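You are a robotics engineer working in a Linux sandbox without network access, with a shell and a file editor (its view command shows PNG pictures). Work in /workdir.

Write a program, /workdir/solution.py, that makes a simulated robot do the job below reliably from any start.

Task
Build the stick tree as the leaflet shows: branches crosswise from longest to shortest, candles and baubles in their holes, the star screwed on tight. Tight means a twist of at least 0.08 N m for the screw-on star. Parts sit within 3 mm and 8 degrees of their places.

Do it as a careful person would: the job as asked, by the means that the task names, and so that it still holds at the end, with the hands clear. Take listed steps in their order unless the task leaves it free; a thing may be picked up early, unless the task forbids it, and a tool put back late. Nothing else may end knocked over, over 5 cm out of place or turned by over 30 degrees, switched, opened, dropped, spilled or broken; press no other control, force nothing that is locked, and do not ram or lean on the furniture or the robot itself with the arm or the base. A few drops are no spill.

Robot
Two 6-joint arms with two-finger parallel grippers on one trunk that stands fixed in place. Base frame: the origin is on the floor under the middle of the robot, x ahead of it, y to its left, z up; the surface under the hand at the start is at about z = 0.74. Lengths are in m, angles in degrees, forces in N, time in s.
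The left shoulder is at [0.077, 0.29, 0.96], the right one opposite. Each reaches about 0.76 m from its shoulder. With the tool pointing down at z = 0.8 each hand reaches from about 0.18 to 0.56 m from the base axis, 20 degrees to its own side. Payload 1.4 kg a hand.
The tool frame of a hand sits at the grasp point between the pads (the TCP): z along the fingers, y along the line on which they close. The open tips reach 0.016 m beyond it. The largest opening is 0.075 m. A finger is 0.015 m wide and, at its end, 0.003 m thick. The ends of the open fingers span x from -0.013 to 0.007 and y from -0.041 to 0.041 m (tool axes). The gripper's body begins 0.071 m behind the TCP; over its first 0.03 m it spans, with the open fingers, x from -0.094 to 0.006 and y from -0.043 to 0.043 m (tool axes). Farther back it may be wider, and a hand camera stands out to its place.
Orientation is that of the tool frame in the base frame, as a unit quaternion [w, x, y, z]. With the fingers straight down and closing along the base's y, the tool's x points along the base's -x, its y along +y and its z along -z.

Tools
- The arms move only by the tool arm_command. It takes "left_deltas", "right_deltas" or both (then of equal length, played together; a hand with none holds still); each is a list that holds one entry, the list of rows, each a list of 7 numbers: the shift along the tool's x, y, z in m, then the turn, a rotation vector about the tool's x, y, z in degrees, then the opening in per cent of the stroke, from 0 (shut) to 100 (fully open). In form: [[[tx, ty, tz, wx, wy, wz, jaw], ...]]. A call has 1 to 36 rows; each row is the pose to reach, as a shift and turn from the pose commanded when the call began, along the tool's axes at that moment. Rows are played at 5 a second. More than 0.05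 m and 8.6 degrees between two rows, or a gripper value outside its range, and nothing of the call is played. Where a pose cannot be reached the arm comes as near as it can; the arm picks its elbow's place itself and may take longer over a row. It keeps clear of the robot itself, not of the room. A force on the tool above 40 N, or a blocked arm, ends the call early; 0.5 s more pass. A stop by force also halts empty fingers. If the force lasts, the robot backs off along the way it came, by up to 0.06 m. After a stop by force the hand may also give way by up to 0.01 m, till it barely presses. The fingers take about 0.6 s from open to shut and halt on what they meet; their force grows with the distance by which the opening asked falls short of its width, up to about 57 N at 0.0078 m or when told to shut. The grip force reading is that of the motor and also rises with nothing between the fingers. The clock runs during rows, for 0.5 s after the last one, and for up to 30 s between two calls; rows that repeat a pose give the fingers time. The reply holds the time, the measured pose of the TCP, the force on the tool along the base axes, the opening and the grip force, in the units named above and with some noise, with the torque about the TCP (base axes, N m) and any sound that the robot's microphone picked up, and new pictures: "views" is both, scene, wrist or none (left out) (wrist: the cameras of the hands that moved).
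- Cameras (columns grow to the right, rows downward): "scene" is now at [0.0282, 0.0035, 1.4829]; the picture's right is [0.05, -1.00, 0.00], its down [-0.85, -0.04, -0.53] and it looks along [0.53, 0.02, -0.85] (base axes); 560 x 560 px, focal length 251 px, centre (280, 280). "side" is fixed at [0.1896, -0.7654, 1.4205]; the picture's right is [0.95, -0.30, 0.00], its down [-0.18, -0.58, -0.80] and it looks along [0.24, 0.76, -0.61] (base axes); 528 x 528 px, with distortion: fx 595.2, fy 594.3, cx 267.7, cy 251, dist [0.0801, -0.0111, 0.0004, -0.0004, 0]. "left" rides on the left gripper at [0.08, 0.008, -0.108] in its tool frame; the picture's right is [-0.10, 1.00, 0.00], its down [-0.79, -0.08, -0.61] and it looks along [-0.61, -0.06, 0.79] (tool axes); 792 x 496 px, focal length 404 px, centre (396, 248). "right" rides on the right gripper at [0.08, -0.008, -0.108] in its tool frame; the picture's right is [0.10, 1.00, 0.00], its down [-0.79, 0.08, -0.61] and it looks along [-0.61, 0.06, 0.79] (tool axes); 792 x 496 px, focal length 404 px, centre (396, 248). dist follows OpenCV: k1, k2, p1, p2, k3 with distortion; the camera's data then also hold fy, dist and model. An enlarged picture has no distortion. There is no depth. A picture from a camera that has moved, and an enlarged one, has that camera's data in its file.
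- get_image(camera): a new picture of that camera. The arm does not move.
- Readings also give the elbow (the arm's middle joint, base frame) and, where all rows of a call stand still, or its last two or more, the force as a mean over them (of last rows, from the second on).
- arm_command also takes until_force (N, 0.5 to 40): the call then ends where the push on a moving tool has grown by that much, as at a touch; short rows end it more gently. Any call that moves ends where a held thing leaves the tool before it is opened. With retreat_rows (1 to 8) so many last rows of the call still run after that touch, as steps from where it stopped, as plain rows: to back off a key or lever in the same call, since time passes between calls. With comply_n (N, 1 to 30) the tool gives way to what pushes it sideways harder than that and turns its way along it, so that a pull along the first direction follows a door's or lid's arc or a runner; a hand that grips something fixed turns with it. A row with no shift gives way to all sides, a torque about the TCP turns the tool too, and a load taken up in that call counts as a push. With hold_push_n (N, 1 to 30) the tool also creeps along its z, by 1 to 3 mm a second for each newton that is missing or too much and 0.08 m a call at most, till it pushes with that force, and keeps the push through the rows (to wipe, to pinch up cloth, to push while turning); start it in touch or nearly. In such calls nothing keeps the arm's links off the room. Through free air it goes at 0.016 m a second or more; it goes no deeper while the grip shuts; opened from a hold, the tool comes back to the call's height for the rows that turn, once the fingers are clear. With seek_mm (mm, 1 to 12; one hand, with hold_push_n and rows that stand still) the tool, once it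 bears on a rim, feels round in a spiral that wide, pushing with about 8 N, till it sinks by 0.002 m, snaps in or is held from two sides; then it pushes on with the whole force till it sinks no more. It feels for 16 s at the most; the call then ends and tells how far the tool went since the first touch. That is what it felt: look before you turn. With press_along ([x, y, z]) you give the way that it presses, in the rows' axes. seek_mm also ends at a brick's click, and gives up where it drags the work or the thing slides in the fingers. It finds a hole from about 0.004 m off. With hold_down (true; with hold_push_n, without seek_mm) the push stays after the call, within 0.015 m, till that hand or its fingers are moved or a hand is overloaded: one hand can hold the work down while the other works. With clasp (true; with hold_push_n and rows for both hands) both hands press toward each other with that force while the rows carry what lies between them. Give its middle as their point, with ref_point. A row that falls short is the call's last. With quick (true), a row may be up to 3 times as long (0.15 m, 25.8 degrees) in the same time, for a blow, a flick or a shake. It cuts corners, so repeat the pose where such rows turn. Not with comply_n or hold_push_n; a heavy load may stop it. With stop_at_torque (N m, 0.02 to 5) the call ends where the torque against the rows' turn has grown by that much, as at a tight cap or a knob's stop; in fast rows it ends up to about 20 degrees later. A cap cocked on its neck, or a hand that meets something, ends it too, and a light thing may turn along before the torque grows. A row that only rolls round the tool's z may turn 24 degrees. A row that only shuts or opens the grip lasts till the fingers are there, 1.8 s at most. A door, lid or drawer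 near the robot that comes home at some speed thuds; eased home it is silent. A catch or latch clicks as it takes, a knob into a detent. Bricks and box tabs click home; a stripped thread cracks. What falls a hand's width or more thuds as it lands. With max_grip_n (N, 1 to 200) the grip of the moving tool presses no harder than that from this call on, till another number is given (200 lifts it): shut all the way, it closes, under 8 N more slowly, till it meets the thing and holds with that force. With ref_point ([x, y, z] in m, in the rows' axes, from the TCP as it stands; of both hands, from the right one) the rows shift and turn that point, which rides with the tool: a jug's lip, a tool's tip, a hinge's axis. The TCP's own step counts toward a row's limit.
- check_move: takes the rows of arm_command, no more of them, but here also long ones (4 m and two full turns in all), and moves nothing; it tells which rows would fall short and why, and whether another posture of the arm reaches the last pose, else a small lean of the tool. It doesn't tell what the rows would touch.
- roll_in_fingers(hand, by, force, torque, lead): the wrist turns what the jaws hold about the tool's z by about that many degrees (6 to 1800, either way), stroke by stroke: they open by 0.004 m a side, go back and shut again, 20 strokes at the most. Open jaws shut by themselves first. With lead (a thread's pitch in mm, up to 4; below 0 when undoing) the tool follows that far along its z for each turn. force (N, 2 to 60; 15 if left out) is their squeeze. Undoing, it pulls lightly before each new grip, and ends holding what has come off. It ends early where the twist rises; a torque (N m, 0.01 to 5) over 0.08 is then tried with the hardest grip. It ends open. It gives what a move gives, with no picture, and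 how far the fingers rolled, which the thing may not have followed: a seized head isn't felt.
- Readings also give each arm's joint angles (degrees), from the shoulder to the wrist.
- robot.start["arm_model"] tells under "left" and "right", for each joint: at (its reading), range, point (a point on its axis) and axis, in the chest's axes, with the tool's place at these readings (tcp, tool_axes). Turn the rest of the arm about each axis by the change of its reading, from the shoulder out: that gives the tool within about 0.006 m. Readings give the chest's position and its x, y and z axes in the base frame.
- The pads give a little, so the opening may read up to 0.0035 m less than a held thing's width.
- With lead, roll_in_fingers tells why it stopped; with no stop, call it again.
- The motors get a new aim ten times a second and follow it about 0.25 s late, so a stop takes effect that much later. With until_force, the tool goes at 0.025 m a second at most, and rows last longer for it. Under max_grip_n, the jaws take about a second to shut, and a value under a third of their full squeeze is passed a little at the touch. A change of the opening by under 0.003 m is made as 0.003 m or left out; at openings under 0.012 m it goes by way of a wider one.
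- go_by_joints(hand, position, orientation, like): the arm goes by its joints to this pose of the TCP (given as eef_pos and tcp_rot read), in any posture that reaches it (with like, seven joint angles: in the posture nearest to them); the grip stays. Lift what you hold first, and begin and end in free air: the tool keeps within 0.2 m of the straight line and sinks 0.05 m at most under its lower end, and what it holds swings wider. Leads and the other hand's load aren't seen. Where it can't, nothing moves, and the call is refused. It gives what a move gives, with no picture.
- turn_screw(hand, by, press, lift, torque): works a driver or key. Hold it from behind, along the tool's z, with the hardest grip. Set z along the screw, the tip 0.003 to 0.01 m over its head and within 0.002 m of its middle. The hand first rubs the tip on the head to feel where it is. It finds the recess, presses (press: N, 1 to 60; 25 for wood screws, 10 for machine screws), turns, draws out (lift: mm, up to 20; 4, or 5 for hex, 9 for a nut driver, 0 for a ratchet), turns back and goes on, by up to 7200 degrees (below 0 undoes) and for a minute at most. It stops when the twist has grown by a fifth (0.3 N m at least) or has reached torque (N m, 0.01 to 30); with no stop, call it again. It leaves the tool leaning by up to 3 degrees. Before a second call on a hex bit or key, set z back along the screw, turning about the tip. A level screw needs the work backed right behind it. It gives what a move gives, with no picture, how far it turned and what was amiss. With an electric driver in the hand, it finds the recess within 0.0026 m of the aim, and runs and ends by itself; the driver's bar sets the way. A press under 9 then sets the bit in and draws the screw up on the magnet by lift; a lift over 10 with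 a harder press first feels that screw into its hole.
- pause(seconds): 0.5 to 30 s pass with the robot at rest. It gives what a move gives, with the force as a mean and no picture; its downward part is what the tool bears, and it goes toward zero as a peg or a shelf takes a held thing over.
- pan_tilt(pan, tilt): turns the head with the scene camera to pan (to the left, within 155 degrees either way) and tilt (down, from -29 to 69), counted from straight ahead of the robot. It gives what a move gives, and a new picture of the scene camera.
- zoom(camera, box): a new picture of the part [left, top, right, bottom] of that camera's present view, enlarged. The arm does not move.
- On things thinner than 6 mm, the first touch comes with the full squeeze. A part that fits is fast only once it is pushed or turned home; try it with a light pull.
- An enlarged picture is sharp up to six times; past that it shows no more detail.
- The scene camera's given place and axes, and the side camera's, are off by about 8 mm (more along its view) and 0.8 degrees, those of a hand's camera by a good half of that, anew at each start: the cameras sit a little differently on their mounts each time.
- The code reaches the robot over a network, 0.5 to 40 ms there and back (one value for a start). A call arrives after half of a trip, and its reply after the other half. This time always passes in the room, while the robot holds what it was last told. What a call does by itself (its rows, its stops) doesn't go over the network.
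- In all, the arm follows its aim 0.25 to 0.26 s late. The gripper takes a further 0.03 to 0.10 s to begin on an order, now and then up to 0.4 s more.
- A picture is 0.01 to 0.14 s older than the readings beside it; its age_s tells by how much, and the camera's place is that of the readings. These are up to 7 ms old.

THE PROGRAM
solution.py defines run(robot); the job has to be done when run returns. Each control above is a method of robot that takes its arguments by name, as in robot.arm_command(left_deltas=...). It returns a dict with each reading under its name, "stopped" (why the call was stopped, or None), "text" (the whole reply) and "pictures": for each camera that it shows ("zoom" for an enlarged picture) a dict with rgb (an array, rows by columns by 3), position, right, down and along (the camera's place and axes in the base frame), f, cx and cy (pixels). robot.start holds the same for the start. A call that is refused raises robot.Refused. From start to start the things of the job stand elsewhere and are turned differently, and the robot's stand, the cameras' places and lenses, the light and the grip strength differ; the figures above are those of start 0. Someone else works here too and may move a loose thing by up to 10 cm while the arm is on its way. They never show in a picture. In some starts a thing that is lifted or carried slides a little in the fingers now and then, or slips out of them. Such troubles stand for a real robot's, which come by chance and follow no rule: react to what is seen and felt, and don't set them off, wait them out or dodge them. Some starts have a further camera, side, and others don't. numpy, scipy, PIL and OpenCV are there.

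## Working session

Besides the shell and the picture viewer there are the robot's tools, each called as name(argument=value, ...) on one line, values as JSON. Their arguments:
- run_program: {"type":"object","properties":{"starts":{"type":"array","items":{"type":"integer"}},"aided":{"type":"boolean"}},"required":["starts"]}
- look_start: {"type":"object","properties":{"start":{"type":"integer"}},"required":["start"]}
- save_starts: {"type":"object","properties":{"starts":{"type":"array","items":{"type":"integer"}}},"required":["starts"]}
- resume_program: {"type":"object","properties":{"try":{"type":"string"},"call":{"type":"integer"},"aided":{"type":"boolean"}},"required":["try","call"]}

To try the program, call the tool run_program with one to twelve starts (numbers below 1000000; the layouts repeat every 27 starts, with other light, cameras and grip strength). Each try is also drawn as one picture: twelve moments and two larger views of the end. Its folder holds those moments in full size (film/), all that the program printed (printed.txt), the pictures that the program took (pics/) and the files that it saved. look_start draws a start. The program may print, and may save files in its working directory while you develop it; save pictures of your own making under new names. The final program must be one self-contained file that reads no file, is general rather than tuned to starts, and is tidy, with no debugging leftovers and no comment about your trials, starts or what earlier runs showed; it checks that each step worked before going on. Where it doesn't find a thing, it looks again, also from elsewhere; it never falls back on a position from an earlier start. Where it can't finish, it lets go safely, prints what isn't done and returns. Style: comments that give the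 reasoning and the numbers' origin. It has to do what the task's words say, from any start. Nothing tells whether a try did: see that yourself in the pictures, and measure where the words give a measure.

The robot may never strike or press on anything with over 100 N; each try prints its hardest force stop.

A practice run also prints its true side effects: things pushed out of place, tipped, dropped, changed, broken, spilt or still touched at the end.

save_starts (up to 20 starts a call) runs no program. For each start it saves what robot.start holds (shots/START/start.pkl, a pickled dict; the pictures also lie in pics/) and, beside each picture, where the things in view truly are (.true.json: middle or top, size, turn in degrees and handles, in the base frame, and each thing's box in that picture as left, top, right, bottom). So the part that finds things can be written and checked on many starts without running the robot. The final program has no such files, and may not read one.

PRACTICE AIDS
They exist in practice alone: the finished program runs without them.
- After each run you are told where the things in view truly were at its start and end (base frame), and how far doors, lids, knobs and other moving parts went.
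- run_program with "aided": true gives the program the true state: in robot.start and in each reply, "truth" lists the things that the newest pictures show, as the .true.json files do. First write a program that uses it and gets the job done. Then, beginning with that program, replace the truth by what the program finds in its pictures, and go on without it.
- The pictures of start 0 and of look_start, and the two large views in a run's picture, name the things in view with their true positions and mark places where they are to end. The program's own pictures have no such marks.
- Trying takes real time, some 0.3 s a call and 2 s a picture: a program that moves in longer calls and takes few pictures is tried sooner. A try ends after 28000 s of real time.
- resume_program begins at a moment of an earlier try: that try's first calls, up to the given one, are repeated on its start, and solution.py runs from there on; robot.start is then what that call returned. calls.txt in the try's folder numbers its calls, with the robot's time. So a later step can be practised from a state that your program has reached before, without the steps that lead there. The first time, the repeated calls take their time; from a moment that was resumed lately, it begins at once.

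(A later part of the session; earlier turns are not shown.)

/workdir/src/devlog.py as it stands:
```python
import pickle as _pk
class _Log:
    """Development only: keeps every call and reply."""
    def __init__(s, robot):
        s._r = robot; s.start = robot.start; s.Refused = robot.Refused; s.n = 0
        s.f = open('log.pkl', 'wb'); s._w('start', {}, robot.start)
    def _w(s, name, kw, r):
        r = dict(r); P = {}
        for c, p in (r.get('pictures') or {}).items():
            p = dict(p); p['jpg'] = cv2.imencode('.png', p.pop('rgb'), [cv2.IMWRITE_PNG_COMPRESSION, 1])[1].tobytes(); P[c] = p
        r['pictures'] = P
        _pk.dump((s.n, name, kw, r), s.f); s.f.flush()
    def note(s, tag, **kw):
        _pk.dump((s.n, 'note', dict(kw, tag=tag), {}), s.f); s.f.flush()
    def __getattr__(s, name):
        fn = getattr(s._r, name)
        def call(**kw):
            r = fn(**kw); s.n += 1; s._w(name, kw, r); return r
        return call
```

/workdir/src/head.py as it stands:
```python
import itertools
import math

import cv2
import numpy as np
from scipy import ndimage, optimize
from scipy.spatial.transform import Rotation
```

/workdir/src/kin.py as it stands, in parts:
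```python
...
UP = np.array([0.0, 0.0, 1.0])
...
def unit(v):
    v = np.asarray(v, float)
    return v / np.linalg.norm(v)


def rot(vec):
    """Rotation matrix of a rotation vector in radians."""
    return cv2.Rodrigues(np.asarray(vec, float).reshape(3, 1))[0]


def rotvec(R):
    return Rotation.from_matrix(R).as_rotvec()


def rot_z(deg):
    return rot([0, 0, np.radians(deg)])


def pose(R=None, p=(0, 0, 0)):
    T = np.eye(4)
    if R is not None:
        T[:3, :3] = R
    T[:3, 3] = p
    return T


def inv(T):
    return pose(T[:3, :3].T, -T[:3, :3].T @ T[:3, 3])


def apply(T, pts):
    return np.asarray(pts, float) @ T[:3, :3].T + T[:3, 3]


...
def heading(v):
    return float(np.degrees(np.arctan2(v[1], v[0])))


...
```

View /workdir/tmp/a.png

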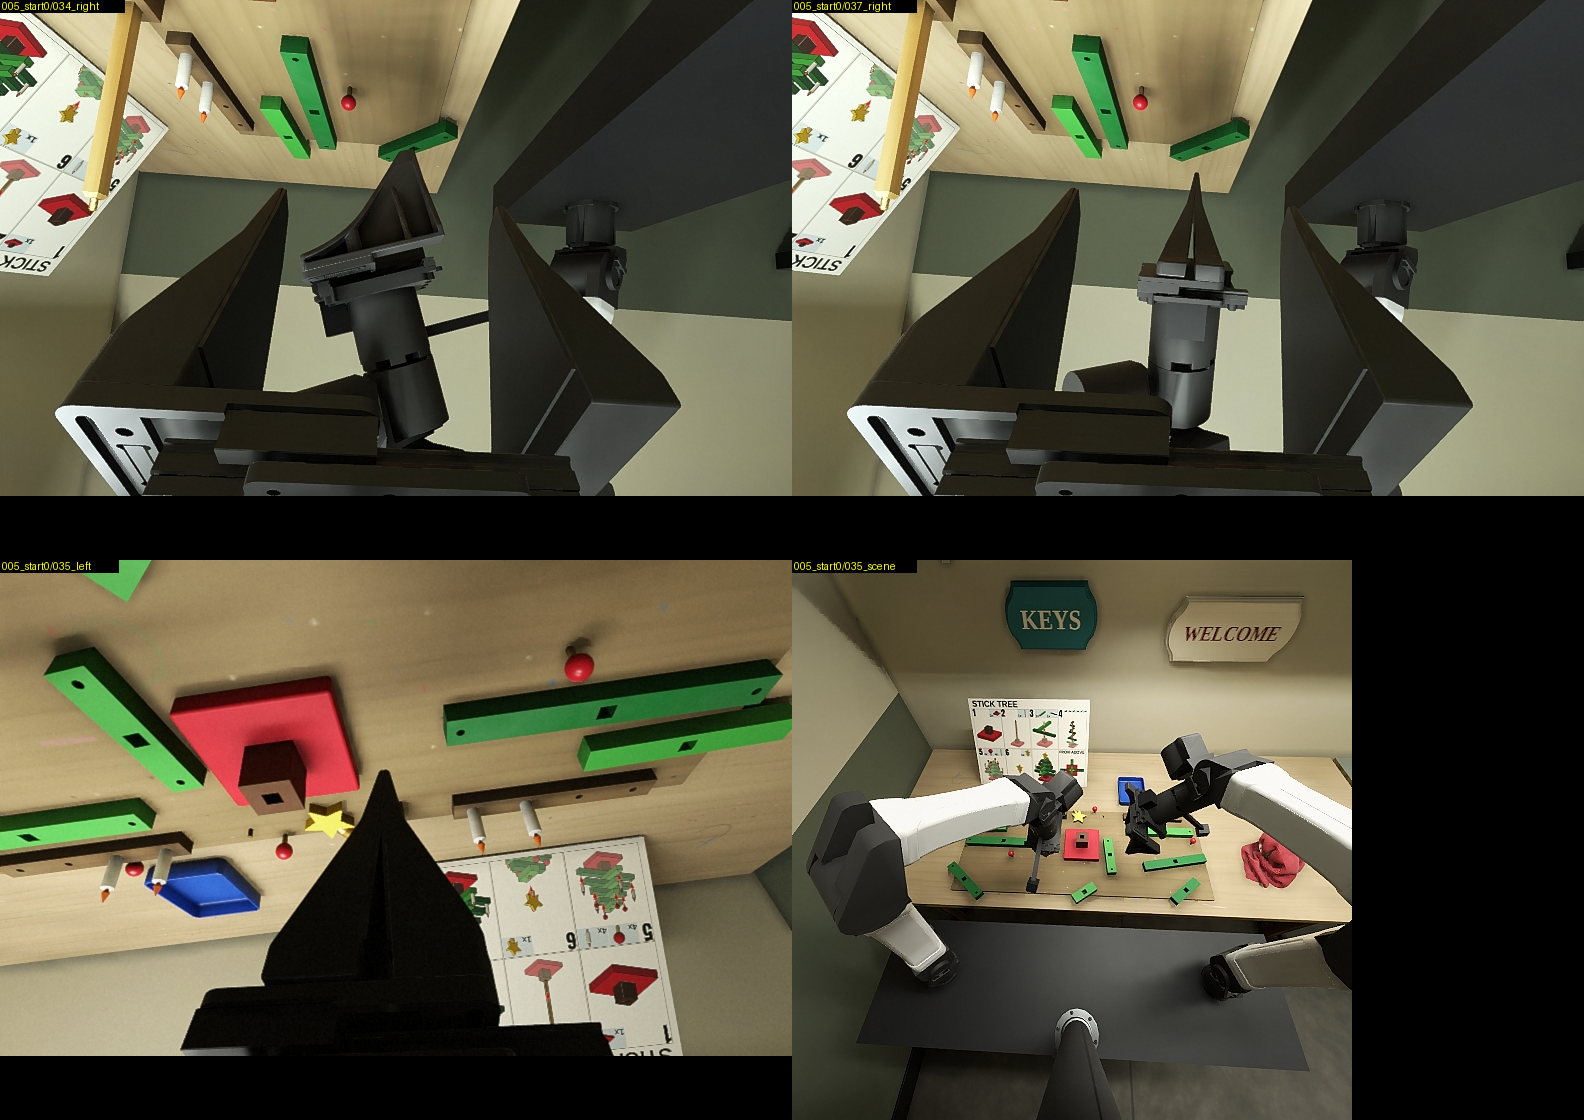

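```bash
cd /workdir
cat > src/shapes.py <<'EOF'
# ---------------------------------------------------------------- shapes, as the cameras see them


class Shape:
    """Edges to look for in a picture, and convex lumps that hide what lies behind them."""

    def __init__(self):
        self.rows, self.balls, self.lumps = [], [], []
        self._table = None

    def edge(self, a, b, n1, n2, paint, kind="sharp", radius=0.0, weight=1.0):
        """An outward edge between faces n1 and n2. A smooth one shows only as an outline; a rim has a
        dark hole on the side of n2; a seam is where the face n1 runs into another thing."""
        self.rows.append((*a, *b, *n1, *n2, PAINTS.index(paint), KINDS.index(kind), radius, weight))

    def lump(self, points):
        self.lumps.append(ConvexHull(np.asarray(points, float)).equations.round(7))
        self.lumps[-1] = np.unique(self.lumps[-1], axis=0)
        return self

    def prism(self, outline, z0, z1, paint, taper=1.0, smooth=False, radius=0.0, low="sharp", high="sharp",
              low_weight=1.0, convex=True, frame=None):
        """An outline (anticlockwise) drawn up from z0 to z1 and scaled by `taper` on the way."""
        F = np.eye(4) if frame is None else frame
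        outline = np.asarray(outline, float)
        lo = apply(F, np.column_stack([outline, np.full(len(outline), z0)]))
        hi = apply(F, np.column_stack([outline * taper, np.full(len(outline), z1)]))
        normals = np.cross(np.roll(lo, -1, 0) - lo, hi - lo)
        normals /= np.linalg.norm(normals, axis=1, keepdims=True)
        up = F[:3, 2]
        for i, n in enumerate(normals):
            j = (i + 1) % len(normals)
            if np.cross(n, normals[j]) @ up > 0:
                self.edge(lo[j], hi[j], n, normals[j], paint, "smooth" if smooth else "sharp", radius)
            if high:
                self.edge(hi[i], hi[j], n, up, paint, high, radius)
            if low:
                self.edge(lo[i], lo[j], n, -up, paint, low, radius * (low == "sharp"), low_weight)
        if convex:
            step = max(1, len(lo) // 8)
            self.lump(np.vstack([lo[::step], hi[::step]]))
        return self

    def hole(self, outline, z, paint, up=1.0):
        points = np.column_stack([outline, np.full(len(outline), z)])
        for a, b in zip(points, np.roll(points, -1, 0)):
            self.edge(a, b, UP * up, unit(np.cross(UP, b - a)), paint, "rim")
        return self

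    def ball(self, centre, r, paint):
        self.balls.append((np.asarray(centre, float), r, PAINTS.index(paint)))
        corners = [p for p in itertools.product((-1, 0, 1), repeat=3) if any(p)]
        return self.lump([centre + r * unit(p) for p in corners])

    def outline_points(self, eye, spacing):
        """Points on the edges that face a camera at `eye`, `spacing` (an angle) apart: their places,
        directions, the way into the painted face, their paint, kind and weight."""
        out = []
        if self.rows:
            if self._table is None:
                self._table = np.array(self.rows)
            t = self._table
            a, b, n1, n2, kind = t[:, 0:3], t[:, 3:6], t[:, 6:9], t[:, 9:12], t[:, 13]
            sight = eye - (a + b) / 2
            far = np.linalg.norm(sight, axis=1)
            sight = sight / far[:, None]
            f1, f2 = (n1 * sight).sum(1), (n2 * sight).sum(1)
            border = (f1 > 0) != (f2 > 0)
            shown = np.select([kind == SMOOTH, kind == RIM, kind == SEAM],
                              [border, f1 > 0.05, f1 > 0.05], border | (np.minimum(f1, f2) > 0.04))
            along = b - a
            length = np.linalg.norm(along, axis=1)
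            along = along / length[:, None]
            across = np.cross(along, sight)
            seen = np.linalg.norm(across, axis=1)
            across = across / np.maximum(seen, 1e-9)[:, None]
            first = (f1 > 0) | (kind == RIM)
            front, back = np.where(first[:, None], n1, n2), np.where(first[:, None], n2, n1)
            into = -(back - front * (front * back).sum(1, keepdims=True))
            across *= np.where((across * into).sum(1) < 0, -1.0, 1.0)[:, None]
            # A rounded edge lies inside the sharp corner that its faces would make.
            middle = (n1 + n2) / np.maximum(1 + (n1 * n2).sum(1), 0.2)[:, None]
            bulge = np.where(border[:, None], -across, middle / np.linalg.norm(middle, axis=1, keepdims=True))
            inset = t[:, 14:15] * (bulge - middle)
            count = np.where(shown, length * seen / far / spacing, 0)
            total = np.concatenate([[0], np.cumsum(np.minimum(count, 40))])
            at = np.arange(0.5, total[-1])
            e = np.searchsorted(total, at) - 1
            s = 0.04 + 0.92 * (at - total[e]) / (total[e + 1] - total[e])
            kinds = np.where((kind == SHARP) & ~border, CREASE, kind)
            weight = t[:, 15] * np.where((kinds == CREASE) & (t[:, 14] > 0.001), 0.3, 1.0)
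            out.append(np.column_stack([(a + inset)[e] + (s * length[e])[:, None] * along[e], along[e], across[e],
                                        t[e, 12], kinds[e], weight[e]]))
        for centre, r, paint in self.balls:
            far = np.linalg.norm(eye - centre)
            w = (eye - centre) / far
            u = unit(np.cross(w, np.eye(3)[np.argmin(abs(w))]))
            n = int(np.clip(2 * np.pi * r / far / spacing, 12, 60))
            angle = np.arange(n)[:, None] * 2 * np.pi / n
            spoke = np.cos(angle) * u + np.sin(angle) * np.cross(w, u)
            points = centre + w * r * r / far + spoke * r * math.sqrt(max(0.0, 1 - (r / far) ** 2))
            out.append(np.column_stack([points, np.cross(w, spoke), -spoke, np.tile([paint, SMOOTH, 1.0], (n, 1))]))
        return np.vstack(out) if out else np.zeros((0, 12))

    def hides(self, eye, points, margin):
        """Which sight lines from `eye` to the points pass through a lump grown by `margin`."""
        hidden = np.zeros(len(points), bool)
        for planes in self.lumps:
            at_eye = planes[:, :3] @ eye + planes[:, 3] - margin
            rate = (points - eye) @ planes[:, :3].T
            cut = -at_eye / np.where(abs(rate) < 1e-12, 1e-12, rate)
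            enter = np.where(rate < 0, cut, 0).max(1)
            leave = np.where(rate >= 0, cut, 1).min(1)
            hidden |= np.maximum(enter, 0) < np.minimum(leave, 1)
        return hidden


KINDS = ("sharp", "smooth", "rim", "seam", "crease")
SHARP, SMOOTH, RIM, SEAM, CREASE = range(5)
PAINTS = ("green", "red", "brown", "wood", "white", "yellow", "brass", "flame", "black", "any")


def oblong(x, y=None, at=(0, 0)):
    y = x if y is None else y
    return np.array([(x, -y), (x, y), (-x, y), (-x, -y)]) / 2 + at


def circle(diameter, at=(0, 0), n=32):
    angle = np.arange(n) * 2 * np.pi / n
    return np.column_stack([np.cos(angle), np.sin(angle)]) * diameter / 2 * 1.002 + at


class Thing:
    """A shape at a pose. `doubt` is how far a fit may expect it to be off: metres along and degrees
    about the base axes; None holds it fast."""

    def __init__(self, shape, T, doubt=None, name=""):
        self.shape, self.T, self.doubt, self.name = shape, T, doubt, name

    @property
    def p(self):
        return self.T[:3, 3]

    def copy(self, doubt=None):
        return Thing(self.shape, self.T.copy(), doubt, self.name)
EOF
cat > src/fit.py <<'EOF'
# ---------------------------------------------------------------- fitting shapes to pictures


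def paint_match(rgb, paint):
    """How well colours (0-255) suit a paint, from 0 to 1. The limits are wide, as the colour cast differs."""
    r, g, b = (rgb[..., i].astype(np.float32) + 4 for i in range(3))

    def above(x, low, high):
        return np.clip((x - low) / (high - low), 0, 1)

    if paint == "green":
        return above(g / np.maximum(r, b), 1.15, 1.35)
    if paint == "red":
        return above(r / g, 1.5, 1.9) * above(b / g, 0.6, 0.8)
    if paint == "brown":
        return above(r / g, 1.02, 1.15) * above(-r / g, -4.0, -3.0)
    if paint == "wood":
        return above(r / b, 1.15, 1.4) * above(r / g, 0.9, 1.0) * above(-r / g, -2.2, -1.8)
    if paint == "white":
        return above(np.minimum(np.minimum(r, g), b) / np.maximum(r, g), 0.4, 0.6) * above(g, 25, 50)
    if paint in ("yellow", "brass"):
        return np.maximum(above(g / b, 1.3, 1.7), above(g, 200, 240)) * above(r / g, 0.8, 0.9) * above(-r / g, -2.2, -1.8)
    if paint == "flame":
        return above(r / g, 1.2, 1.5) * above(g / b, 1.1, 1.5)
    if paint == "black":
        return above(-np.maximum(r, g), -170, -110)
    return np.ones_like(r)


class View:
    """A picture with its lens, taken by `camera` (a Thing whose axes are right, down, along)."""

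    def __init__(self, picture, camera):
        self.rgb, self.camera = picture["rgb"], camera
        self.f, self.centre = picture["f"], np.array([picture["cx"], picture["cy"]]) - 0.5
        self.size = np.array(self.rgb.shape[1::-1])
        self.soft = cv2.GaussianBlur(self.rgb.astype(np.float32), (0, 0), 0.7)

    def project(self, points):
        c = apply(inv(self.camera.T), points)
        depth = np.maximum(c[..., 2], 1e-4)
        return self.centre + self.f * c[..., :2] / depth[..., None], depth

    def ray(self, uv):
        xy = (np.asarray(uv, float) - self.centre) / self.f
        return np.concatenate([xy, np.ones_like(xy[..., :1])], -1) @ self.camera.T[:3, :3].T

    def on_level(self, uv, z):
        ray = self.ray(uv)
        return self.camera.p + ray * ((z - self.camera.p[2]) / ray[..., 2:])

    def inside(self, uv, margin=3):
        return ((uv >= margin) & (uv < self.size - 1 - margin)).all(-1)

    def colours(self, uv):
        flat = uv.reshape(len(uv), -1, 2).astype(np.float32)
        got = cv2.remap(self.soft, flat, None, cv2.INTER_LINEAR, borderMode=cv2.BORDER_REPLICATE)
        return got.reshape(*uv.shape[:-1], 3)


def told_pose(picture):
    R = np.column_stack([picture["right"], picture["down"], picture["along"]])
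    return pose(Rotation.from_matrix(R).as_matrix(), picture["position"])


def hidden(eye, points, things, margin):
    """Which points lie behind one of the things. The last millimetre of each sight line is let off."""
    sight = eye - points
    points = points + 0.001 * sight / np.linalg.norm(sight, axis=1, keepdims=True)
    mask = np.zeros(len(points), bool)
    for thing in things:
        back = inv(thing.T)
        mask |= thing.shape.hides(apply(back, eye), apply(back, points), getattr(thing, "margin", margin))
    return mask


class Trace:
    """The edge points of one thing in one view, with the colour steps found across them."""

    def __init__(self, view, thing, others, reach, spacing):
        self.view, self.thing = view, thing
        eye = view.camera.p
        t = thing.shape.outline_points(apply(inv(thing.T), eye), spacing / view.f)
        points = apply(thing.T, t[:, :3])
        uv, depth = view.project(points)
        keep = view.inside(uv) & (depth > 0.03)
        self.expected = int(keep.sum())
        keep[keep] = ~hidden(eye, points[keep], [thing], -0.0003)
        keep[keep] = ~hidden(eye, points[keep], [o for o in others if o is not thing], -0.0002)
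        t, points, uv = t[keep], points[keep], uv[keep]
        self.local, self.weight, self.uv, self.n = t[:, :3], t[:, 11], uv, len(t)
        self.steps = np.arange(-reach, reach + 1)
        if not self.n:
            return
        R = thing.T[:3, :3]
        tangent = view.project(points + 1e-4 * t[:, 3:6] @ R.T)[0] - uv
        tangent /= np.linalg.norm(tangent, axis=1, keepdims=True) + 1e-12
        normal = tangent[:, ::-1] * (1, -1)
        inward = view.project(points + 1e-4 * t[:, 6:9] @ R.T)[0] - uv
        self.normal = normal * np.where((normal * inward).sum(1) < 0, -1, 1)[:, None]
        across = np.arange(-reach - 3, reach + 4)[None, :, None, None] * self.normal[:, None, None]
        along = np.array([-1.5, 0, 1.5])[None, None, :, None] * tangent[:, None, None]
        rgb = view.colours(uv[:, None, None] + across + along).mean(2)
        # The root evens out steps in bright and in dark places.
        tone = np.sqrt(rgb + 6)
        step = tone[:, 4:-2] - tone[:, 2:-4]
        self.slope = np.linalg.norm(rgb[:, 4:-2] - rgb[:, 2:-4], axis=2)
        strength = np.linalg.norm(step, axis=2) + np.linalg.norm(step - step.mean(2, keepdims=True), axis=2)
        match = np.ones_like(strength)
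        for paint in np.unique(t[:, 9]).astype(int):
            rows = t[:, 9] == paint
            match[rows] = paint_match(rgb[rows, 6:], PAINTS[paint])
        rim = t[:, 10] == RIM
        match[rim] *= step[rim].sum(2) > 0
        self.strength = np.clip(strength - 0.15, 0, None) * match
        self.score = self.strength / (self.strength + 1.0)

    def best_shift(self, spread):
        """The shift in the picture at which most points lie on a step, and their mean score there."""
        reach = self.steps[-1]
        stride = max(1, reach // 20)
        grid = np.arange(-(reach // stride), reach // stride + 1) * stride
        shifts = np.stack(np.meshgrid(grid, grid), -1).reshape(-1, 2)
        shifts = shifts[np.linalg.norm(shifts, axis=1) <= reach]
        score = ndimage.gaussian_filter1d(ndimage.maximum_filter1d(self.score, 2 * (spread // 2) + stride, axis=1),
                                          max(0.5, spread / 2), axis=1)
        index = np.rint(self.normal @ shifts.T).astype(int) + reach
        votes = self.weight @ np.take_along_axis(score, index, 1) / self.weight.sum()
        best = np.argmax(votes * (1 - 0.15 * (shifts ** 2).sum(1) / reach ** 2))
        return shifts[best], votes[best]

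    def pick(self, width, shift=(0, 0)):
        """Take for each point the best step near where it is expected, to a fraction of a pixel."""
        off = self.steps - (self.normal @ shift)[:, None]
        peak = np.zeros_like(self.score, bool)
        peak[:, 1:-1] = (self.slope[:, 1:-1] >= self.slope[:, :-2]) & (self.slope[:, 1:-1] > self.slope[:, 2:])
        merit = self.score * peak * np.exp(-0.5 * (off / width) ** 2) * (abs(off) < 2.5 * width)
        k = np.clip(merit.argmax(1), 1, len(self.steps) - 2)
        i = np.arange(self.n)
        a, b, c = self.slope[i, k - 1], self.slope[i, k], self.slope[i, k + 1]
        fraction = np.clip(0.5 * (c - a) / np.maximum(2 * b - a - c, 1e-6), -0.5, 0.5)
        self.found = (self.uv * self.normal).sum(1) + self.steps[k] + fraction
        self.trust = self.weight * np.clip(2 * self.score[i, k], 0, 1) * (merit[i, k] > 0.01)

    def misfit(self):
        """Pixels by which each point misses its step, and their change with a move of the point (base axes)."""
        view = self.view
        points = apply(self.thing.T, self.local)
        uv, depth = view.project(points)
        slant = ((uv - view.centre) * self.normal).sum(1)
        rate = np.column_stack([self.normal * view.f, -slant]) / depth[:, None] @ view.camera.T[:3, :3].T
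        return (uv * self.normal).sum(1) - self.found, rate, points

    def agreement(self, within=1.5):
        """The share of the points that lie on a clear step."""
        if not self.n:
            return 0.0
        return float((self.trust * (abs(self.misfit()[0]) < within)).sum() / self.weight.sum())


def fit(pairs, others=(), search=0.0, rounds=(4, 2, 1.2), spacing=7):
    """Move the things and cameras that have a doubt until the edges lie on the pictures' colour steps.

    `pairs` are (view, thing); `search` (m) is how far each may be off in its picture at first.
    Each thing and camera that moved gets its remaining `error` (m, radians). Returns the traces."""
    things = list({id(t): t for _, t in pairs}.values())
    blockers = things + [o for o in others if not any(o is t for t in things)]
    free = list({id(x): x for v, t in pairs for x in (v.camera, t) if x.doubt is not None}.values())
    slot = {id(x): slice(6 * i, 6 * i + 6) for i, x in enumerate(free)}
    prior = [x.T.copy() for x in free]
    stiffness = [np.diag(1 / np.concatenate([np.broadcast_to(x.doubt[0], 3), np.radians(np.broadcast_to(x.doubt[1], 3))]) ** 2)
                 for x in free]
    traces, H = [], np.eye(6 * len(free))
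    for turn, width in enumerate(rounds):
        traces = []
        for view, thing in pairs:
            reach = int(2.5 * width) + 2
            wide = turn == 0 and search > 0
            if wide:
                reach += int(min(150, search * view.f / max(0.05, np.linalg.norm(thing.p - view.camera.p))))
            trace = Trace(view, thing, blockers, reach, spacing)
            if trace.n:
                trace.pick(width, trace.best_shift(int(width))[0] if wide else (0, 0))
            traces.append(trace)
        for inner in range(6 if free else 0):
            H, g = np.zeros((6 * len(free),) * 2), np.zeros(6 * len(free))
            for x, T0, K in zip(free, prior, stiffness):
                s = slot[id(x)]
                H[s, s] += K
                g[s] += K @ np.concatenate([x.p - T0[:3, 3], rotvec(x.T[:3, :3] @ T0[:3, :3].T)])
            for trace in traces:
                if not trace.n:
                    continue
                miss, rate, points = trace.misfit()
                scale = max(0.5 * width, 0.6) if inner > 1 else max(width, np.median(abs(miss)))
                # Neighbouring points share their errors, so each counts as good to 1 px only.
                w = trace.trust / (1 + (miss / scale) ** 2)
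                J = np.zeros((trace.n, len(g)))
                for x, sign in ((trace.thing, 1), (trace.view.camera, -1)):
                    if id(x) in slot:
                        J[:, slot[id(x)]] = sign * np.hstack([rate, np.cross(points - x.p, rate)])
                H += J.T @ (J * w[:, None])
                g += J.T @ (w * miss)
            move = -np.linalg.solve(H, g)
            for x in free:
                d = move[slot[id(x)]]
                x.T = pose(rot(d[3:]) @ x.T[:3, :3], x.p + d[:3])
    covariance = np.linalg.inv(H)
    for x in free:
        x.covariance = covariance[slot[id(x)], slot[id(x)]]
    return traces
EOF
sed -i 's/from scipy.spatial.transform import Rotation/from scipy.spatial import ConvexHull\nfrom scipy.spatial.transform import Rotation/' src/head.py
cat > dv.py <<'EOF'
"""dev helpers"""
import pickle, glob, json, os, sys
def load_src(*names, g=None):
    for n in names: exec(compile(open('/workdir/src/%s.py' % n).read(), n + '.py', 'exec'), g)
import numpy as np, cv2
np.set_printoptions(precision=4, suppress=True, linewidth=170)
class Pic(dict):
    def __missing__(s, k):
        if k == 'rgb':
            return cv2.imdecode(np.frombuffer(s['jpg'], np.uint8), 1)
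        raise KeyError(k)
def load_log(run):
    d = run if os.path.isdir(run) else sorted(glob.glob('/workdir/runs/%s*' % run))[0]
    out = []
    with open(d + '/log.pkl', 'rb') as f:
        while True:
            try: e = pickle.load(f)
            except Exception: break
            if e[3].get('pictures'): e[3]['pictures'] = {c: Pic(p) for c, p in e[3]['pictures'].items()}
            out.append(e)
    return out
def calls(run): return {e[0]: e for e in load_log(run) if e[1] != 'note'}
def draw(view, traces=(), scale=1, label=None):
    im = cv2.resize(view.rgb, None, fx=scale, fy=scale, interpolation=cv2.INTER_CUBIC).copy()
    for t in traces:
        if t.view is not view or not t.n: continue
        miss = t.misfit()[0]; uv = view.project(t.local @ t.thing.T[:3, :3].T + t.thing.T[:3, 3])[0]
        for p, m, w in zip(uv, miss, t.trust):
            c = (0, 255, 255) if (w > 0.2 and abs(m) < 1.5) else (255, 0, 255)
            cv2.circle(im, tuple(int(v) for v in np.rint(((p + 0.5) * scale - 0.5) * 16)), 18, c, -1, cv2.LINE_AA, 4)
    if label: cv2.putText(im, str(label), (4, 16), 0, 0.55, (255, 255, 0), 2)
    return im
def sheet(ims, out='/workdir/tmp/a.png', cols=2, scale=1.0):
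    ims = [cv2.resize(i, None, fx=scale, fy=scale, interpolation=cv2.INTER_AREA) if scale != 1 else i for i in ims]
    h = max(i.shape[0] for i in ims); w = max(i.shape[1] for i in ims); rows = -(-len(ims) // cols)
    M = np.zeros((h * rows, w * cols, 3), np.uint8)
    for k, i in enumerate(ims): M[k // cols * h:k // cols * h + i.shape[0], k % cols * w:k % cols * w + i.shape[1]] = i
    cv2.imwrite(out, M[..., ::-1])
EOF
cat > t1.py <<'EOF'
from dv import *
load_src('head','kin','shapes','fit','x_base',g=globals())
C=calls('005')
truth=json.load(open('shots/0/pics/000_scene.true.json'))['things']
def branch(L): return Shape().prism(oblong(L,0.028),-0.01,0.01,'green',low_weight=0.3,radius=0.0004).hole(oblong(0.013),0.01,'green')
B=[Thing(branch(t['size'][0]),pose(rot_z(t['yaw']),t['centre']),((0.0003,0.0003,1e-5),(1e-3,1e-3,0.3))) for t in truth if 'branch' in t['name']]
cam=Thing(None,told_pose(C[23][3]['pictures']['scene']),(0.01,1))
T0=cam.T.copy()
v0=View(C[23][3]['pictures']['scene'],cam)
tr=fit([(v0,b) for b in B],search=0.03,rounds=(1.5,1.2,1),spacing=3)
V=[View(C[k][3]['pictures']['zoom'],cam) for k in range(24,33)]
tr=fit([(v,b) for v in V for b in B],search=0.004)
print(cam.p-T0[:3,3],np.degrees(rotvec(cam.T[:3,:3]@T0[:3,:3].T)),[round(t.agreement(),2) for t in tr if t.n])
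for b in B: print(b.p,heading(b.T[:3,0]))
pickle.dump((cam.T,[b.T for b in B]),open('tmp/s0.pkl','wb'))
sheet([draw(v,tr) for v in V],cols=3)
EOF
python3 t1.py
```

```text
[-0.0042  0.002   0.0005] [ 0.6248  0.408  -0.1033] [0.98, 1.0, 1.0, 0.98, 0.98, 1.0, 1.0, 1.0, 1.0, 0.96, 0.9, 0.74, 0.98, 0.98, 1.0, 0.79, 0.98, 0.98, 0.28, 0.97, 1.0, 0.98, 0.98, 0.64]
[0.449  0.2621 0.759 ] -89.98886281710794
[ 0.509  -0.2622  0.759 ] -90.00158387616847
[ 0.394  -0.2962  0.759 ] 100.87151955785609
[0.505  0.3511 0.759 ] -87.55153167056027
[0.308  0.3572 0.759 ] -130.62911528034672
[ 0.41   -0.0909  0.759 ] 4.909060175429759
[ 0.3    -0.3122  0.759 ] -50.13230529732871
[ 0.282  -0.0119  0.759 ] -53.9834592459478
```

View /workdir/tmp/a.png

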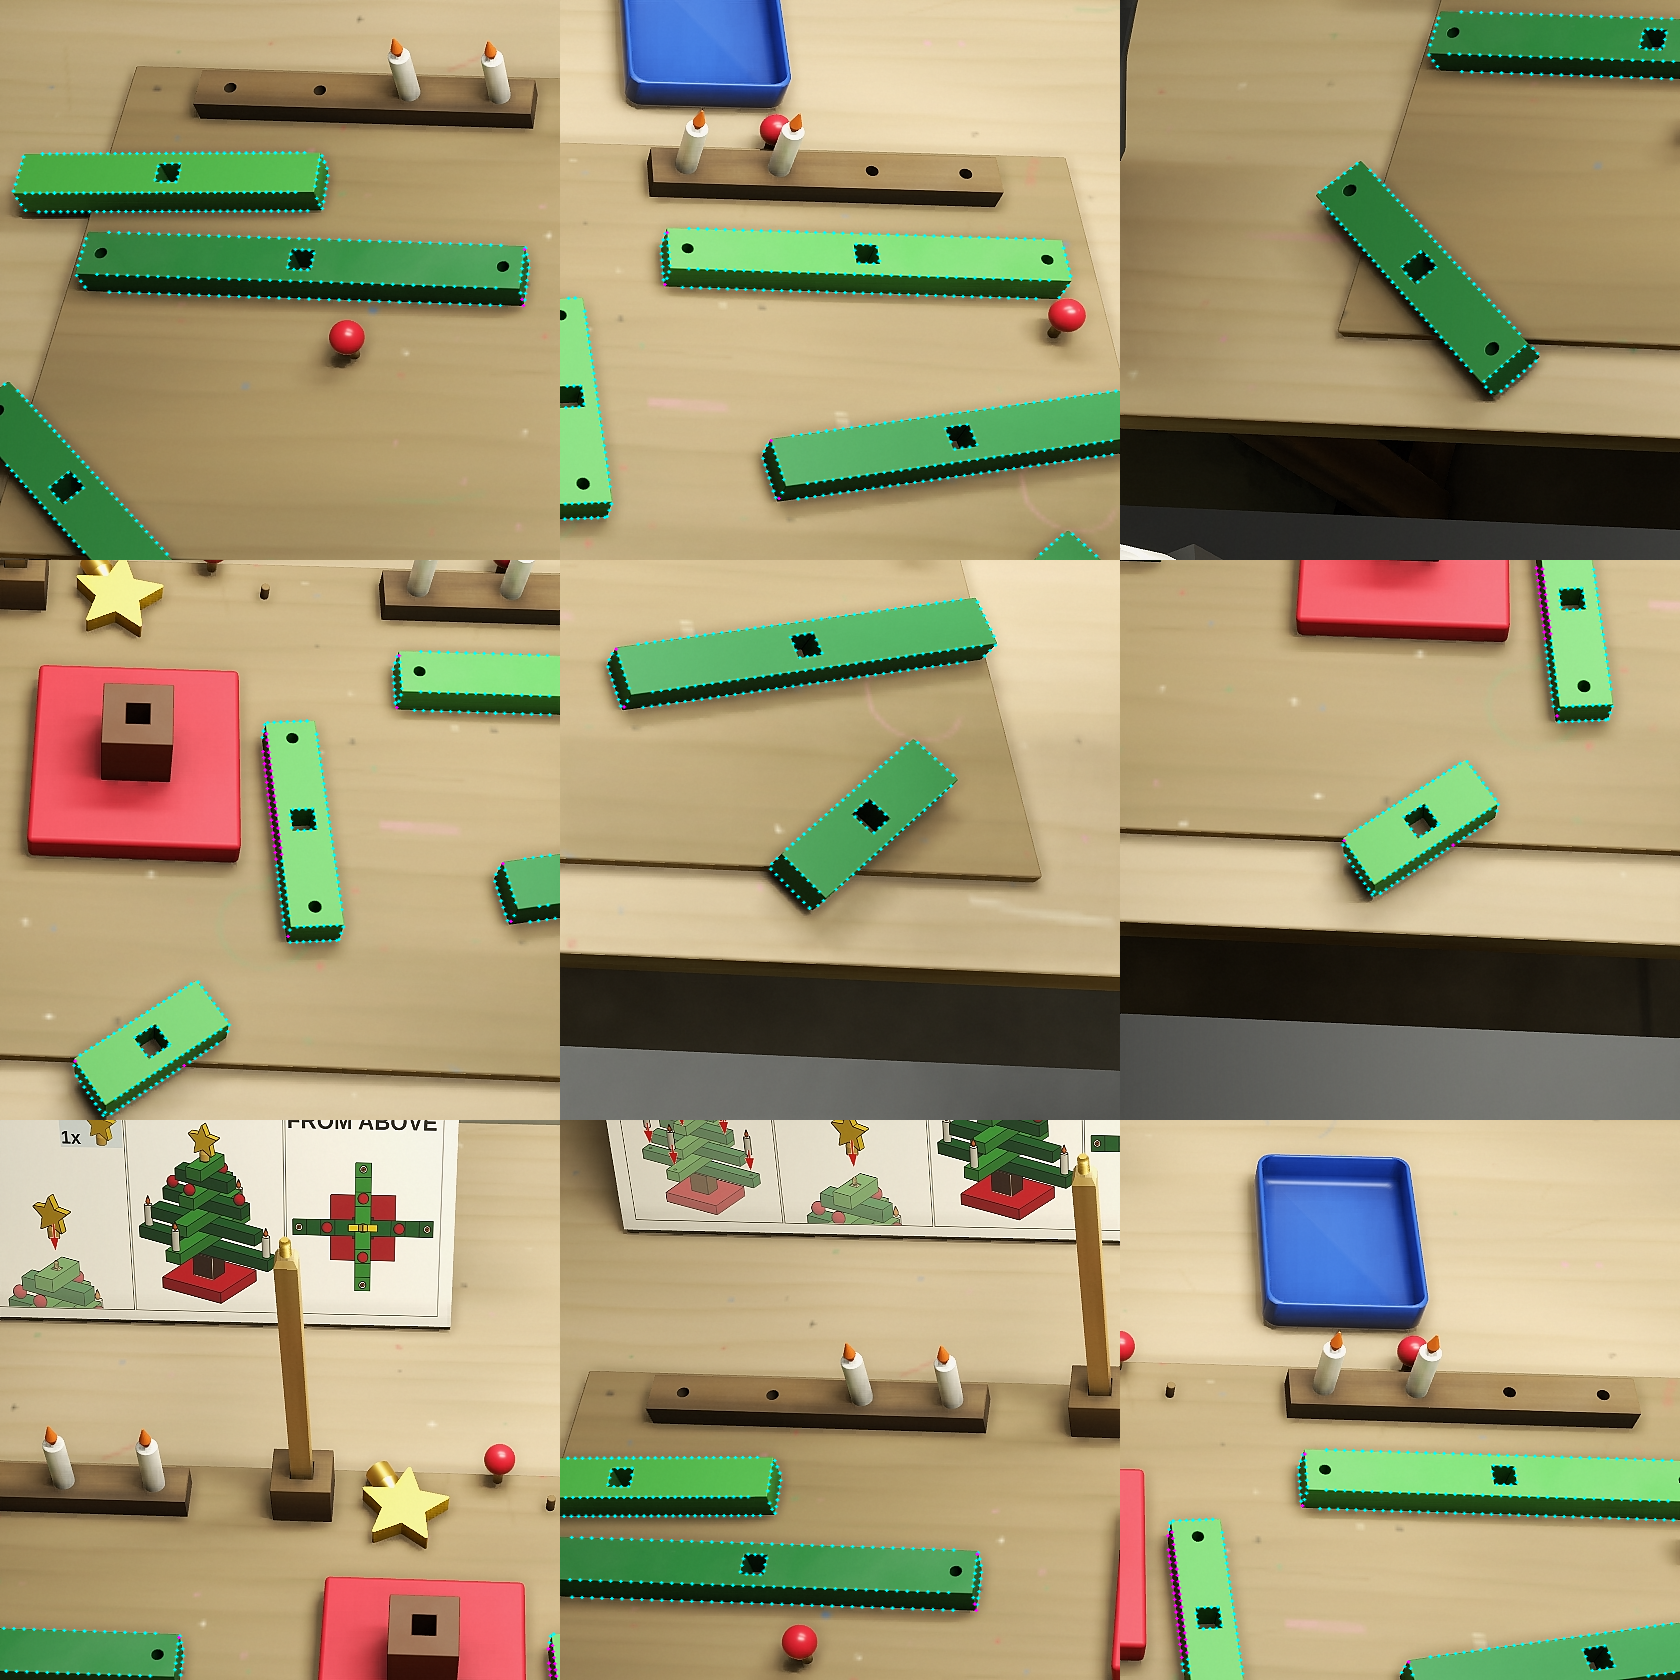

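```bash
cd /workdir; cat > t2.py <<'EOF'
from dv import *
load_src('head','kin','shapes','fit','x_base',g=globals())
C=calls('005'); T,BT=pickle.load(open('tmp/s0.pkl','rb')); cam=Thing(None,T)
V={k:View(C[k][3]['pictures']['zoom'],cam) for k in range(24,33)}
def off(k): i=k-24; return np.array([i%3*560,i//3*560])
def L(k,uv,z): return V[k].on_level(np.array(uv,float)-off(k),z)
def height(k,top,bot,zb):
    p=L(k,bot,zb); r=V[k].ray(np.array(top,float)-off(k)); t=(p[0]-cam.p[0])/r[0]; return cam.p+t*r
print('plate',height(27,(130,842),(130,858),0.749))
print(L(27,[(40,667),(241,672),(241,843),(27,838)],0.764))
print('socket',height(27,(102,741),(103,779),0.764)); print(L(27,[(104,684),(174,686),(173,743),(102,741)],0.799))
print('holder',height(30,(271,1483),(272,1519),0.749)); print(L(30,[(274,1449),(334,1451),(333,1484),(271,1483)],0.779))
print('rack',height(31,(800,1408),(801,1427),0.749)); print(L(31,[(655,1377),(990,1384),(988,1412),(646,1405),(683,1392),(772,1395)],0.765))
print('board',L(31,(588,1371),0.749),L(28,(1041,876),0.749),L(26,(1339,330),0.749),L(25,(1066,157),0.749))
print('table edge',L(28,(800,962),0.74))
print('peg',L(27,(265,598),0.749),height(27,(265,589),(265,597),0.749))
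print('holes',L(24,[(100,253),(503,267)],0.769),L(25,[(687,248),(1047,260)],0.769),L(26,[(1349,190),(1492,349)],0.769),L(27,[(292,738),(315,907)],0.769))
print('star',L(30,[(408,1468),(448,1502),(427,1537),(373,1528),(363,1489)],0.761))
print('tray',L(32,[(1258,1158),(1410,1160),(1426,1297),(1264,1297)],0.765))
v=View(C[23][3]['pictures']['scene'],cam); print('leaflet',v.on_level(np.array([[189.,225],[295,227]]),0.74))
EOF
python3 t2.py
```

```text
plate [0.3929 0.0018 0.768 ]
[[ 0.5067  0.057   0.764 ]
 [ 0.5077 -0.0593  0.764 ]
 [ 0.3968 -0.058   0.764 ]
 [ 0.3952  0.0575  0.764 ]]
socket [0.4335 0.0184 0.8046]
[[ 0.4734  0.0188  0.799 ]
 [ 0.4735 -0.0195  0.799 ]
 [ 0.4371 -0.0194  0.799 ]
 [ 0.4369  0.0185  0.799 ]]
holder [0.559  0.0917 0.7847]
[[0.589  0.0926 0.779 ]
 [0.5888 0.0565 0.779 ]
 [0.564  0.0557 0.779 ]
 [0.5634 0.0924 0.779 ]]
rack [0.5593 0.2549 0.7683]
[[0.5821 0.3491 0.765 ]
 [0.5842 0.1433 0.765 ]
 [0.563  0.1422 0.765 ]
 [0.5606 0.3497 0.765 ]
 [0.5712 0.3294 0.765 ]
 [0.5709 0.2747 0.765 ]]
board [0.5977 0.4    0.749 ] [ 0.2795 -0.3997  0.749 ] [0.2796 0.3988 0.749 ] [ 0.5981 -0.4004  0.749 ]
table edge [ 0.234  -0.2764  0.74  ]
peg [ 0.5725 -0.0758  0.749 ] [ 0.5732 -0.0751  0.757 ]
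holes [[0.4487 0.3762 0.769 ]
 [0.4483 0.1477 0.769 ]] [[ 0.5088 -0.1605  0.769 ]
 [ 0.5084 -0.3637  0.769 ]] [[0.3495 0.4059 0.769 ]
 [0.266  0.3085 0.769 ]] [[ 0.4611 -0.0867  0.769 ]
 [ 0.3582 -0.0957  0.769 ]]
star [[ 0.5917  0.0119  0.761 ]
 [ 0.5668 -0.0129  0.761 ]
 [ 0.5405 -0.0009  0.761 ]
 [ 0.5459  0.0313  0.761 ]
 [ 0.5747  0.0386  0.761 ]]
tray [[ 0.7588 -0.1358  0.765 ]
 [ 0.7604 -0.2358  0.765 ]
 [ 0.6429 -0.2336  0.765 ]
 [ 0.6393 -0.1335  0.765 ]]
leaflet [[ 0.7207  0.4103  0.74  ]
 [ 0.7248 -0.016   0.74  ]]
```

```bash
cd /workdir; cat > dims.py <<'EOF'
from dv import *
load_src('head','kin','shapes','fit','x_base',g=globals())
from scipy.spatial import cKDTree
def fitdims(make, P, free, views, T, others=(), iters=3, search=0.004, move=(), camfree=False, width=3):
    """make(P)->Shape; P dict in mm. move: which pose dofs are free"""
    T=T.copy()
    for it in range(iters):
        th=Thing(make(P),T); obs=[]
        for v in views:
            w=width if it==0 else 2
            reach=int(2.5*w)+2+(int(search*v.f/np.linalg.norm(th.p-v.camera.p)) if it==0 else 0)
            t=Trace(v,th,list(others),reach,5)
            if t.n<4: continue
            t.pick(w,t.best_shift(3)[0] if it==0 and search else (0,0)); k=t.trust>0.2
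            obs.append((v,(t.uv+t.normal*(t.found-(t.uv*t.normal).sum(1))[:,None])[k],t.normal[k],t.trust[k]))
        cams=list({id(o[0].camera):o[0].camera for o in obs if camfree and o[0].camera.doubt}.values()); C0=[c.T.copy() for c in cams]
        T0=T.copy()
        def unpack(x):
            Q=dict(P); Q.update(zip(free,x)); d=np.zeros(6); d[list(move)]=x[len(free):len(free)+len(move)]
            for i,c in enumerate(cams):
                e=x[len(free)+len(move)+6*i:][:6]; c.T=pose(rot(e[3:]/200)@C0[i][:3,:3],C0[i][:3,3]+e[:3]/1000)
            return Q,pose(rot(d[3:]/100)@T0[:3,:3],T0[:3,3]+d[:3]/1000)
        def res(x):
            Q,TT=unpack(x); s=make(Q); out=[]
            for v,uv,n,w in obs:
                t=np.vstack([s.outline_points(apply(inv(TT),v.camera.p),sp/v.f) for sp in (1.5,)])
                p=apply(TT,t[:,:3]); m=v.project(p)[0]; tg=v.project(p+1e-4*t[:,3:6]@TT[:3,:3].T)[0]-m; tg/=np.linalg.norm(tg,axis=1,keepdims=True)
                a=np.arctan2(tg[:,1],tg[:,0])*2; b=np.arctan2(n[:,0],-n[:,1])*2
                i=cKDTree(np.column_stack([m,8*np.cos(a),8*np.sin(a)])).query(np.column_stack([uv,8*np.cos(b),8*np.sin(b)]))[1]
                nn=tg[i][:,::-1]*(1,-1); nn*=np.sign((nn*n).sum(1))[:,None]
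                out.append(((uv-m[i])*nn).sum(1)*np.sqrt(w))
            return np.concatenate(out+[0.05*(x[:len(free)]-[P[k] for k in free]),0.05*x[len(free):]])
        x=np.array([P[k] for k in free]+[0]*(len(move)+6*len(cams)),float)
        for k in range(5):
            r=res(x); J=np.column_stack([(res(x+0.05*e)-res(x-0.05*e))/0.1 for e in np.eye(len(x))]); J=np.clip(J,-60,60)
            w=1/(1+(r/max(0.6,1.5*np.median(abs(r))))**2); x=x-np.linalg.solve(J.T@(J*w[:,None]),J.T@(w*r))
        r=res(x); P,T=unpack(x)
    print({k:round(float(P[k]),2) for k in free},T[:3,3],np.degrees(rotvec(T[:3,:3])).round(2),'med',np.median(abs(r)).round(2),len(r))
    return P,T
m=1e-3
def foot(P):
    s=Shape().prism(oblong(P['w']*m),0,P['h']*m,'red',radius=P['r']*m,low_weight=0.3)
    return s.prism(oblong(P['sw']*m),P['h']*m,P['sh']*m,'brown',low='seam',radius=P['sr']*m).hole(oblong(P['hole']*m),P['sh']*m,'brown')
def block(P): return Shape().prism(oblong(P['x']*m,P['y']*m),0,P['h']*m,'brown',low_weight=0.3)
def rack(P):
    s=block(P)
    for y in (0.0275,0.0825): s.hole(circle(P['d']*m,(0,y*P['s']+P['o']*m)),P['h']*m,'brown')
    return s
def rod(P):
    s=Shape().prism(oblong(P['w']*m),0,P['l1']*m,'wood').prism(oblong(P['w']*m),P['l1']*m,P['l2']*m,'wood',taper=P['w2']/P['w'],low=None)
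    return s.prism(circle(P['d']*m),P['l2']*m,P['l3']*m,'brass',smooth=True,low=None,high=None).prism(circle(P['d']*m),P['l3']*m,P['l4']*m,'brass',taper=0.7,smooth=True,low=None)
def candle(P):
    return Shape().prism(circle(P['d']*m),0,P['h']*m,'white',smooth=True).prism(circle(P['f0']*m),P['h']*m,P['h1']*m,'flame',taper=P['f1']/P['f0'],smooth=True,low=None,high=None).prism(circle(P['f1']*m),P['h1']*m,P['h2']*m,'flame',taper=0.15,smooth=True,low=None,high=None)
def bauble(P): return Shape().ball([0,0,P['c']*m],P['r']*m,'red').prism(circle(P['d']*m),0,0.014,'wood',smooth=True,high=None)
def branch(P):
    L=P['L']*m; s=Shape().prism(oblong(L,P['w']*m),-0.01,0.01,'green',low_weight=0.3,radius=P['r']*m).hole(oblong(P['hole']*m),0.01,'green')
    for k in (-1,1): s.hole(circle(P['d']*m,(k*(L/2-P['e']*m),0)),0.01,'green')
    return s
SF=pose(rot([np.pi/2,0,0]))
def star(P):
    a=np.radians(90+36*np.arange(10)); o=np.column_stack([np.cos(a),np.sin(a)])*np.where(np.arange(10)%2,P['ri'],P['ro'])[:,None]*m
    s=Shape().prism(o,-P['t']*m/2,P['t']*m/2,'yellow',convex=False,frame=SF)
    for i in range(0,10,2): s.lump(apply(SF,[(*o[j%10],z*P['t']*m/2) for j in (i-1,i,i+1,i+5) for z in (-1,1)]))
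    return s.prism(circle(P['d']*m),-P['l']*m,-0.014,'brass',smooth=True,high=None)
if __name__=='__main__':
    C=calls('005'); T,BT=pickle.load(open('tmp/s0.pkl','rb')); cam=Thing(None,T)
    V={k:View(C[k][3]['pictures']['zoom'],cam) for k in range(24,33)}
    PF=dict(w=110,h=18,r=2,sw=36,sh=55,sr=0.3,hole=13)
    PF,TF=fitdims(foot,PF,['w','h','sw','sh','hole'],[V[27],V[30],V[29]],pose(None,[0.449,0,0.749]),move=(0,1))
    PH,TH=fitdims(block,dict(x=30,y=36,h=35),['x','y','h'],[V[30]],pose(None,[0.574,0.075,0.749]),move=(0,1))
    PR,TR=fitdims(rack,dict(x=24,y=205,h=19,d=6.5,s=1,o=0),['x','y','h','d','o'],[V[24],V[31]],pose(None,[0.572,0.2475,0.749]),move=(0,1))
    PR2,TR2=fitdims(rack,dict(x=24,y=205,h=19,d=6.5,s=-1,o=0),['x','y','h','d','o'],[V[25],V[32]],pose(None,[0.572,-0.2475,0.749]),move=(0,1))
    for b,L,vs in ((0,250,[24]),(1,225,[25]),(4,150,[26]),(5,125,[27])):
        fitdims(branch,dict(L=L,w=28,r=0.4,hole=13,d=6.5,e=11),['L','w','hole','d','e'],[V[k] for k in vs],BT[b],move=(0,1,5))
    Bs=[Thing(branch(dict(L=250-25*i,w=28,r=0.4,hole=13,d=0.01,e=11)),T) for i,T in enumerate(BT)]
    known=Bs+[Thing(foot(PF),TF),Thing(rack(PR),TR),Thing(rack(PR2),TR2),Thing(block(PH),TH)]
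    ims=[]; HC={}
    for k in (3,7,14,17,20):
        pic=C[k][3]['pictures']['left']; c=Thing(None,told_pose(pic),(0.01,4)); T0=c.T.copy(); v=View(pic,c)
        tr=fit([(v,t) for t in known],search=0.02,rounds=(4,4,3,2,1.2)); HC[k]=c.T
        print(k,c.p-T0[:3,3],np.degrees(rotvec(c.T[:3,:3]@T0[:3,:3].T)),[round(t.agreement(),2) for t in tr if t.n]); ims.append(draw(v,tr))
    sheet(ims,cols=2,scale=0.8); pickle.dump((HC,PF,TF),open('tmp/s1.pkl','wb'))
EOF
python3 dims.py
```

```text
{'w': 112.92, 'h': 22.06, 'sw': 37.95, 'sh': 61.48, 'hole': 13.11} [0.4482 0.0002 0.749 ] [0. 0. 0.] med 0.24 570
{'x': 31.86, 'y': 36.04, 'h': 29.38} [0.5743 0.0752 0.749 ] [0. 0. 0.] med 0.07 79
{'x': 27.25, 'y': 205.01, 'h': 14.82, 'd': 6.88, 'o': -0.05} [0.5727 0.2477 0.749 ] [0. 0. 0.] med 0.09 321
{'x': 27.35, 'y': 205.32, 'h': 14.84, 'd': 6.63, 'o': -0.01} [ 0.5728 -0.2478  0.749 ] [0. 0. 0.] med 0.08 321
{'L': 249.97, 'w': 27.96, 'hole': 13.05, 'd': 6.54, 'e': 10.97} [0.449  0.2621 0.759 ] [  0.    -0.   -89.99] med 0.08 193
{'L': 225.02, 'w': 27.92, 'hole': 13.02, 'd': 6.44, 'e': 10.97} [ 0.5089 -0.2622  0.759 ] [  0.  -0. -90.] med 0.07 188
{'L': 150.01, 'w': 27.76, 'hole': 12.8, 'd': 6.61, 'e': 11.04} [0.308  0.3572 0.759 ] [  -0.     -0.   -130.62] med 0.04 155
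{'L': 124.95, 'w': 27.73, 'hole': 13.05, 'd': 6.57, 'e': 10.98} [ 0.41  -0.091  0.759] [0.   0.   4.87] med 0.05 151
3 [0.0024 0.0078 0.0005] [ 3.0178  0.6116 -0.0799] [0.96, 0.28, 1.0, 0.59, 1.0, 0.8, 0.9, 0.15, 0.27]
7 [0.0043 0.0056 0.0022] [ 3.1003  1.0786 -0.175 ] [1.0, 0.64, 0.25, 0.58, 0.0, 0.98, 0.62, 0.87, 0.35, 0.87]
14 [-0.0008  0.005  -0.0007] [ 1.7628  1.9269 -0.0006] [1.0, 0.92, 0.72, 0.95, 0.23, 0.59]
17 [-0.0005  0.0054  0.0021] [ 1.7408  2.0399 -0.0439] [0.77, 0.62, 1.0, 0.0, 0.58, 0.65, 0.21]
20 [0.0027 0.0018 0.0041] [ 1.2656  1.563  -0.5893] [0.9, 0.74, 1.0, 0.59, 0.68, 0.39]
```

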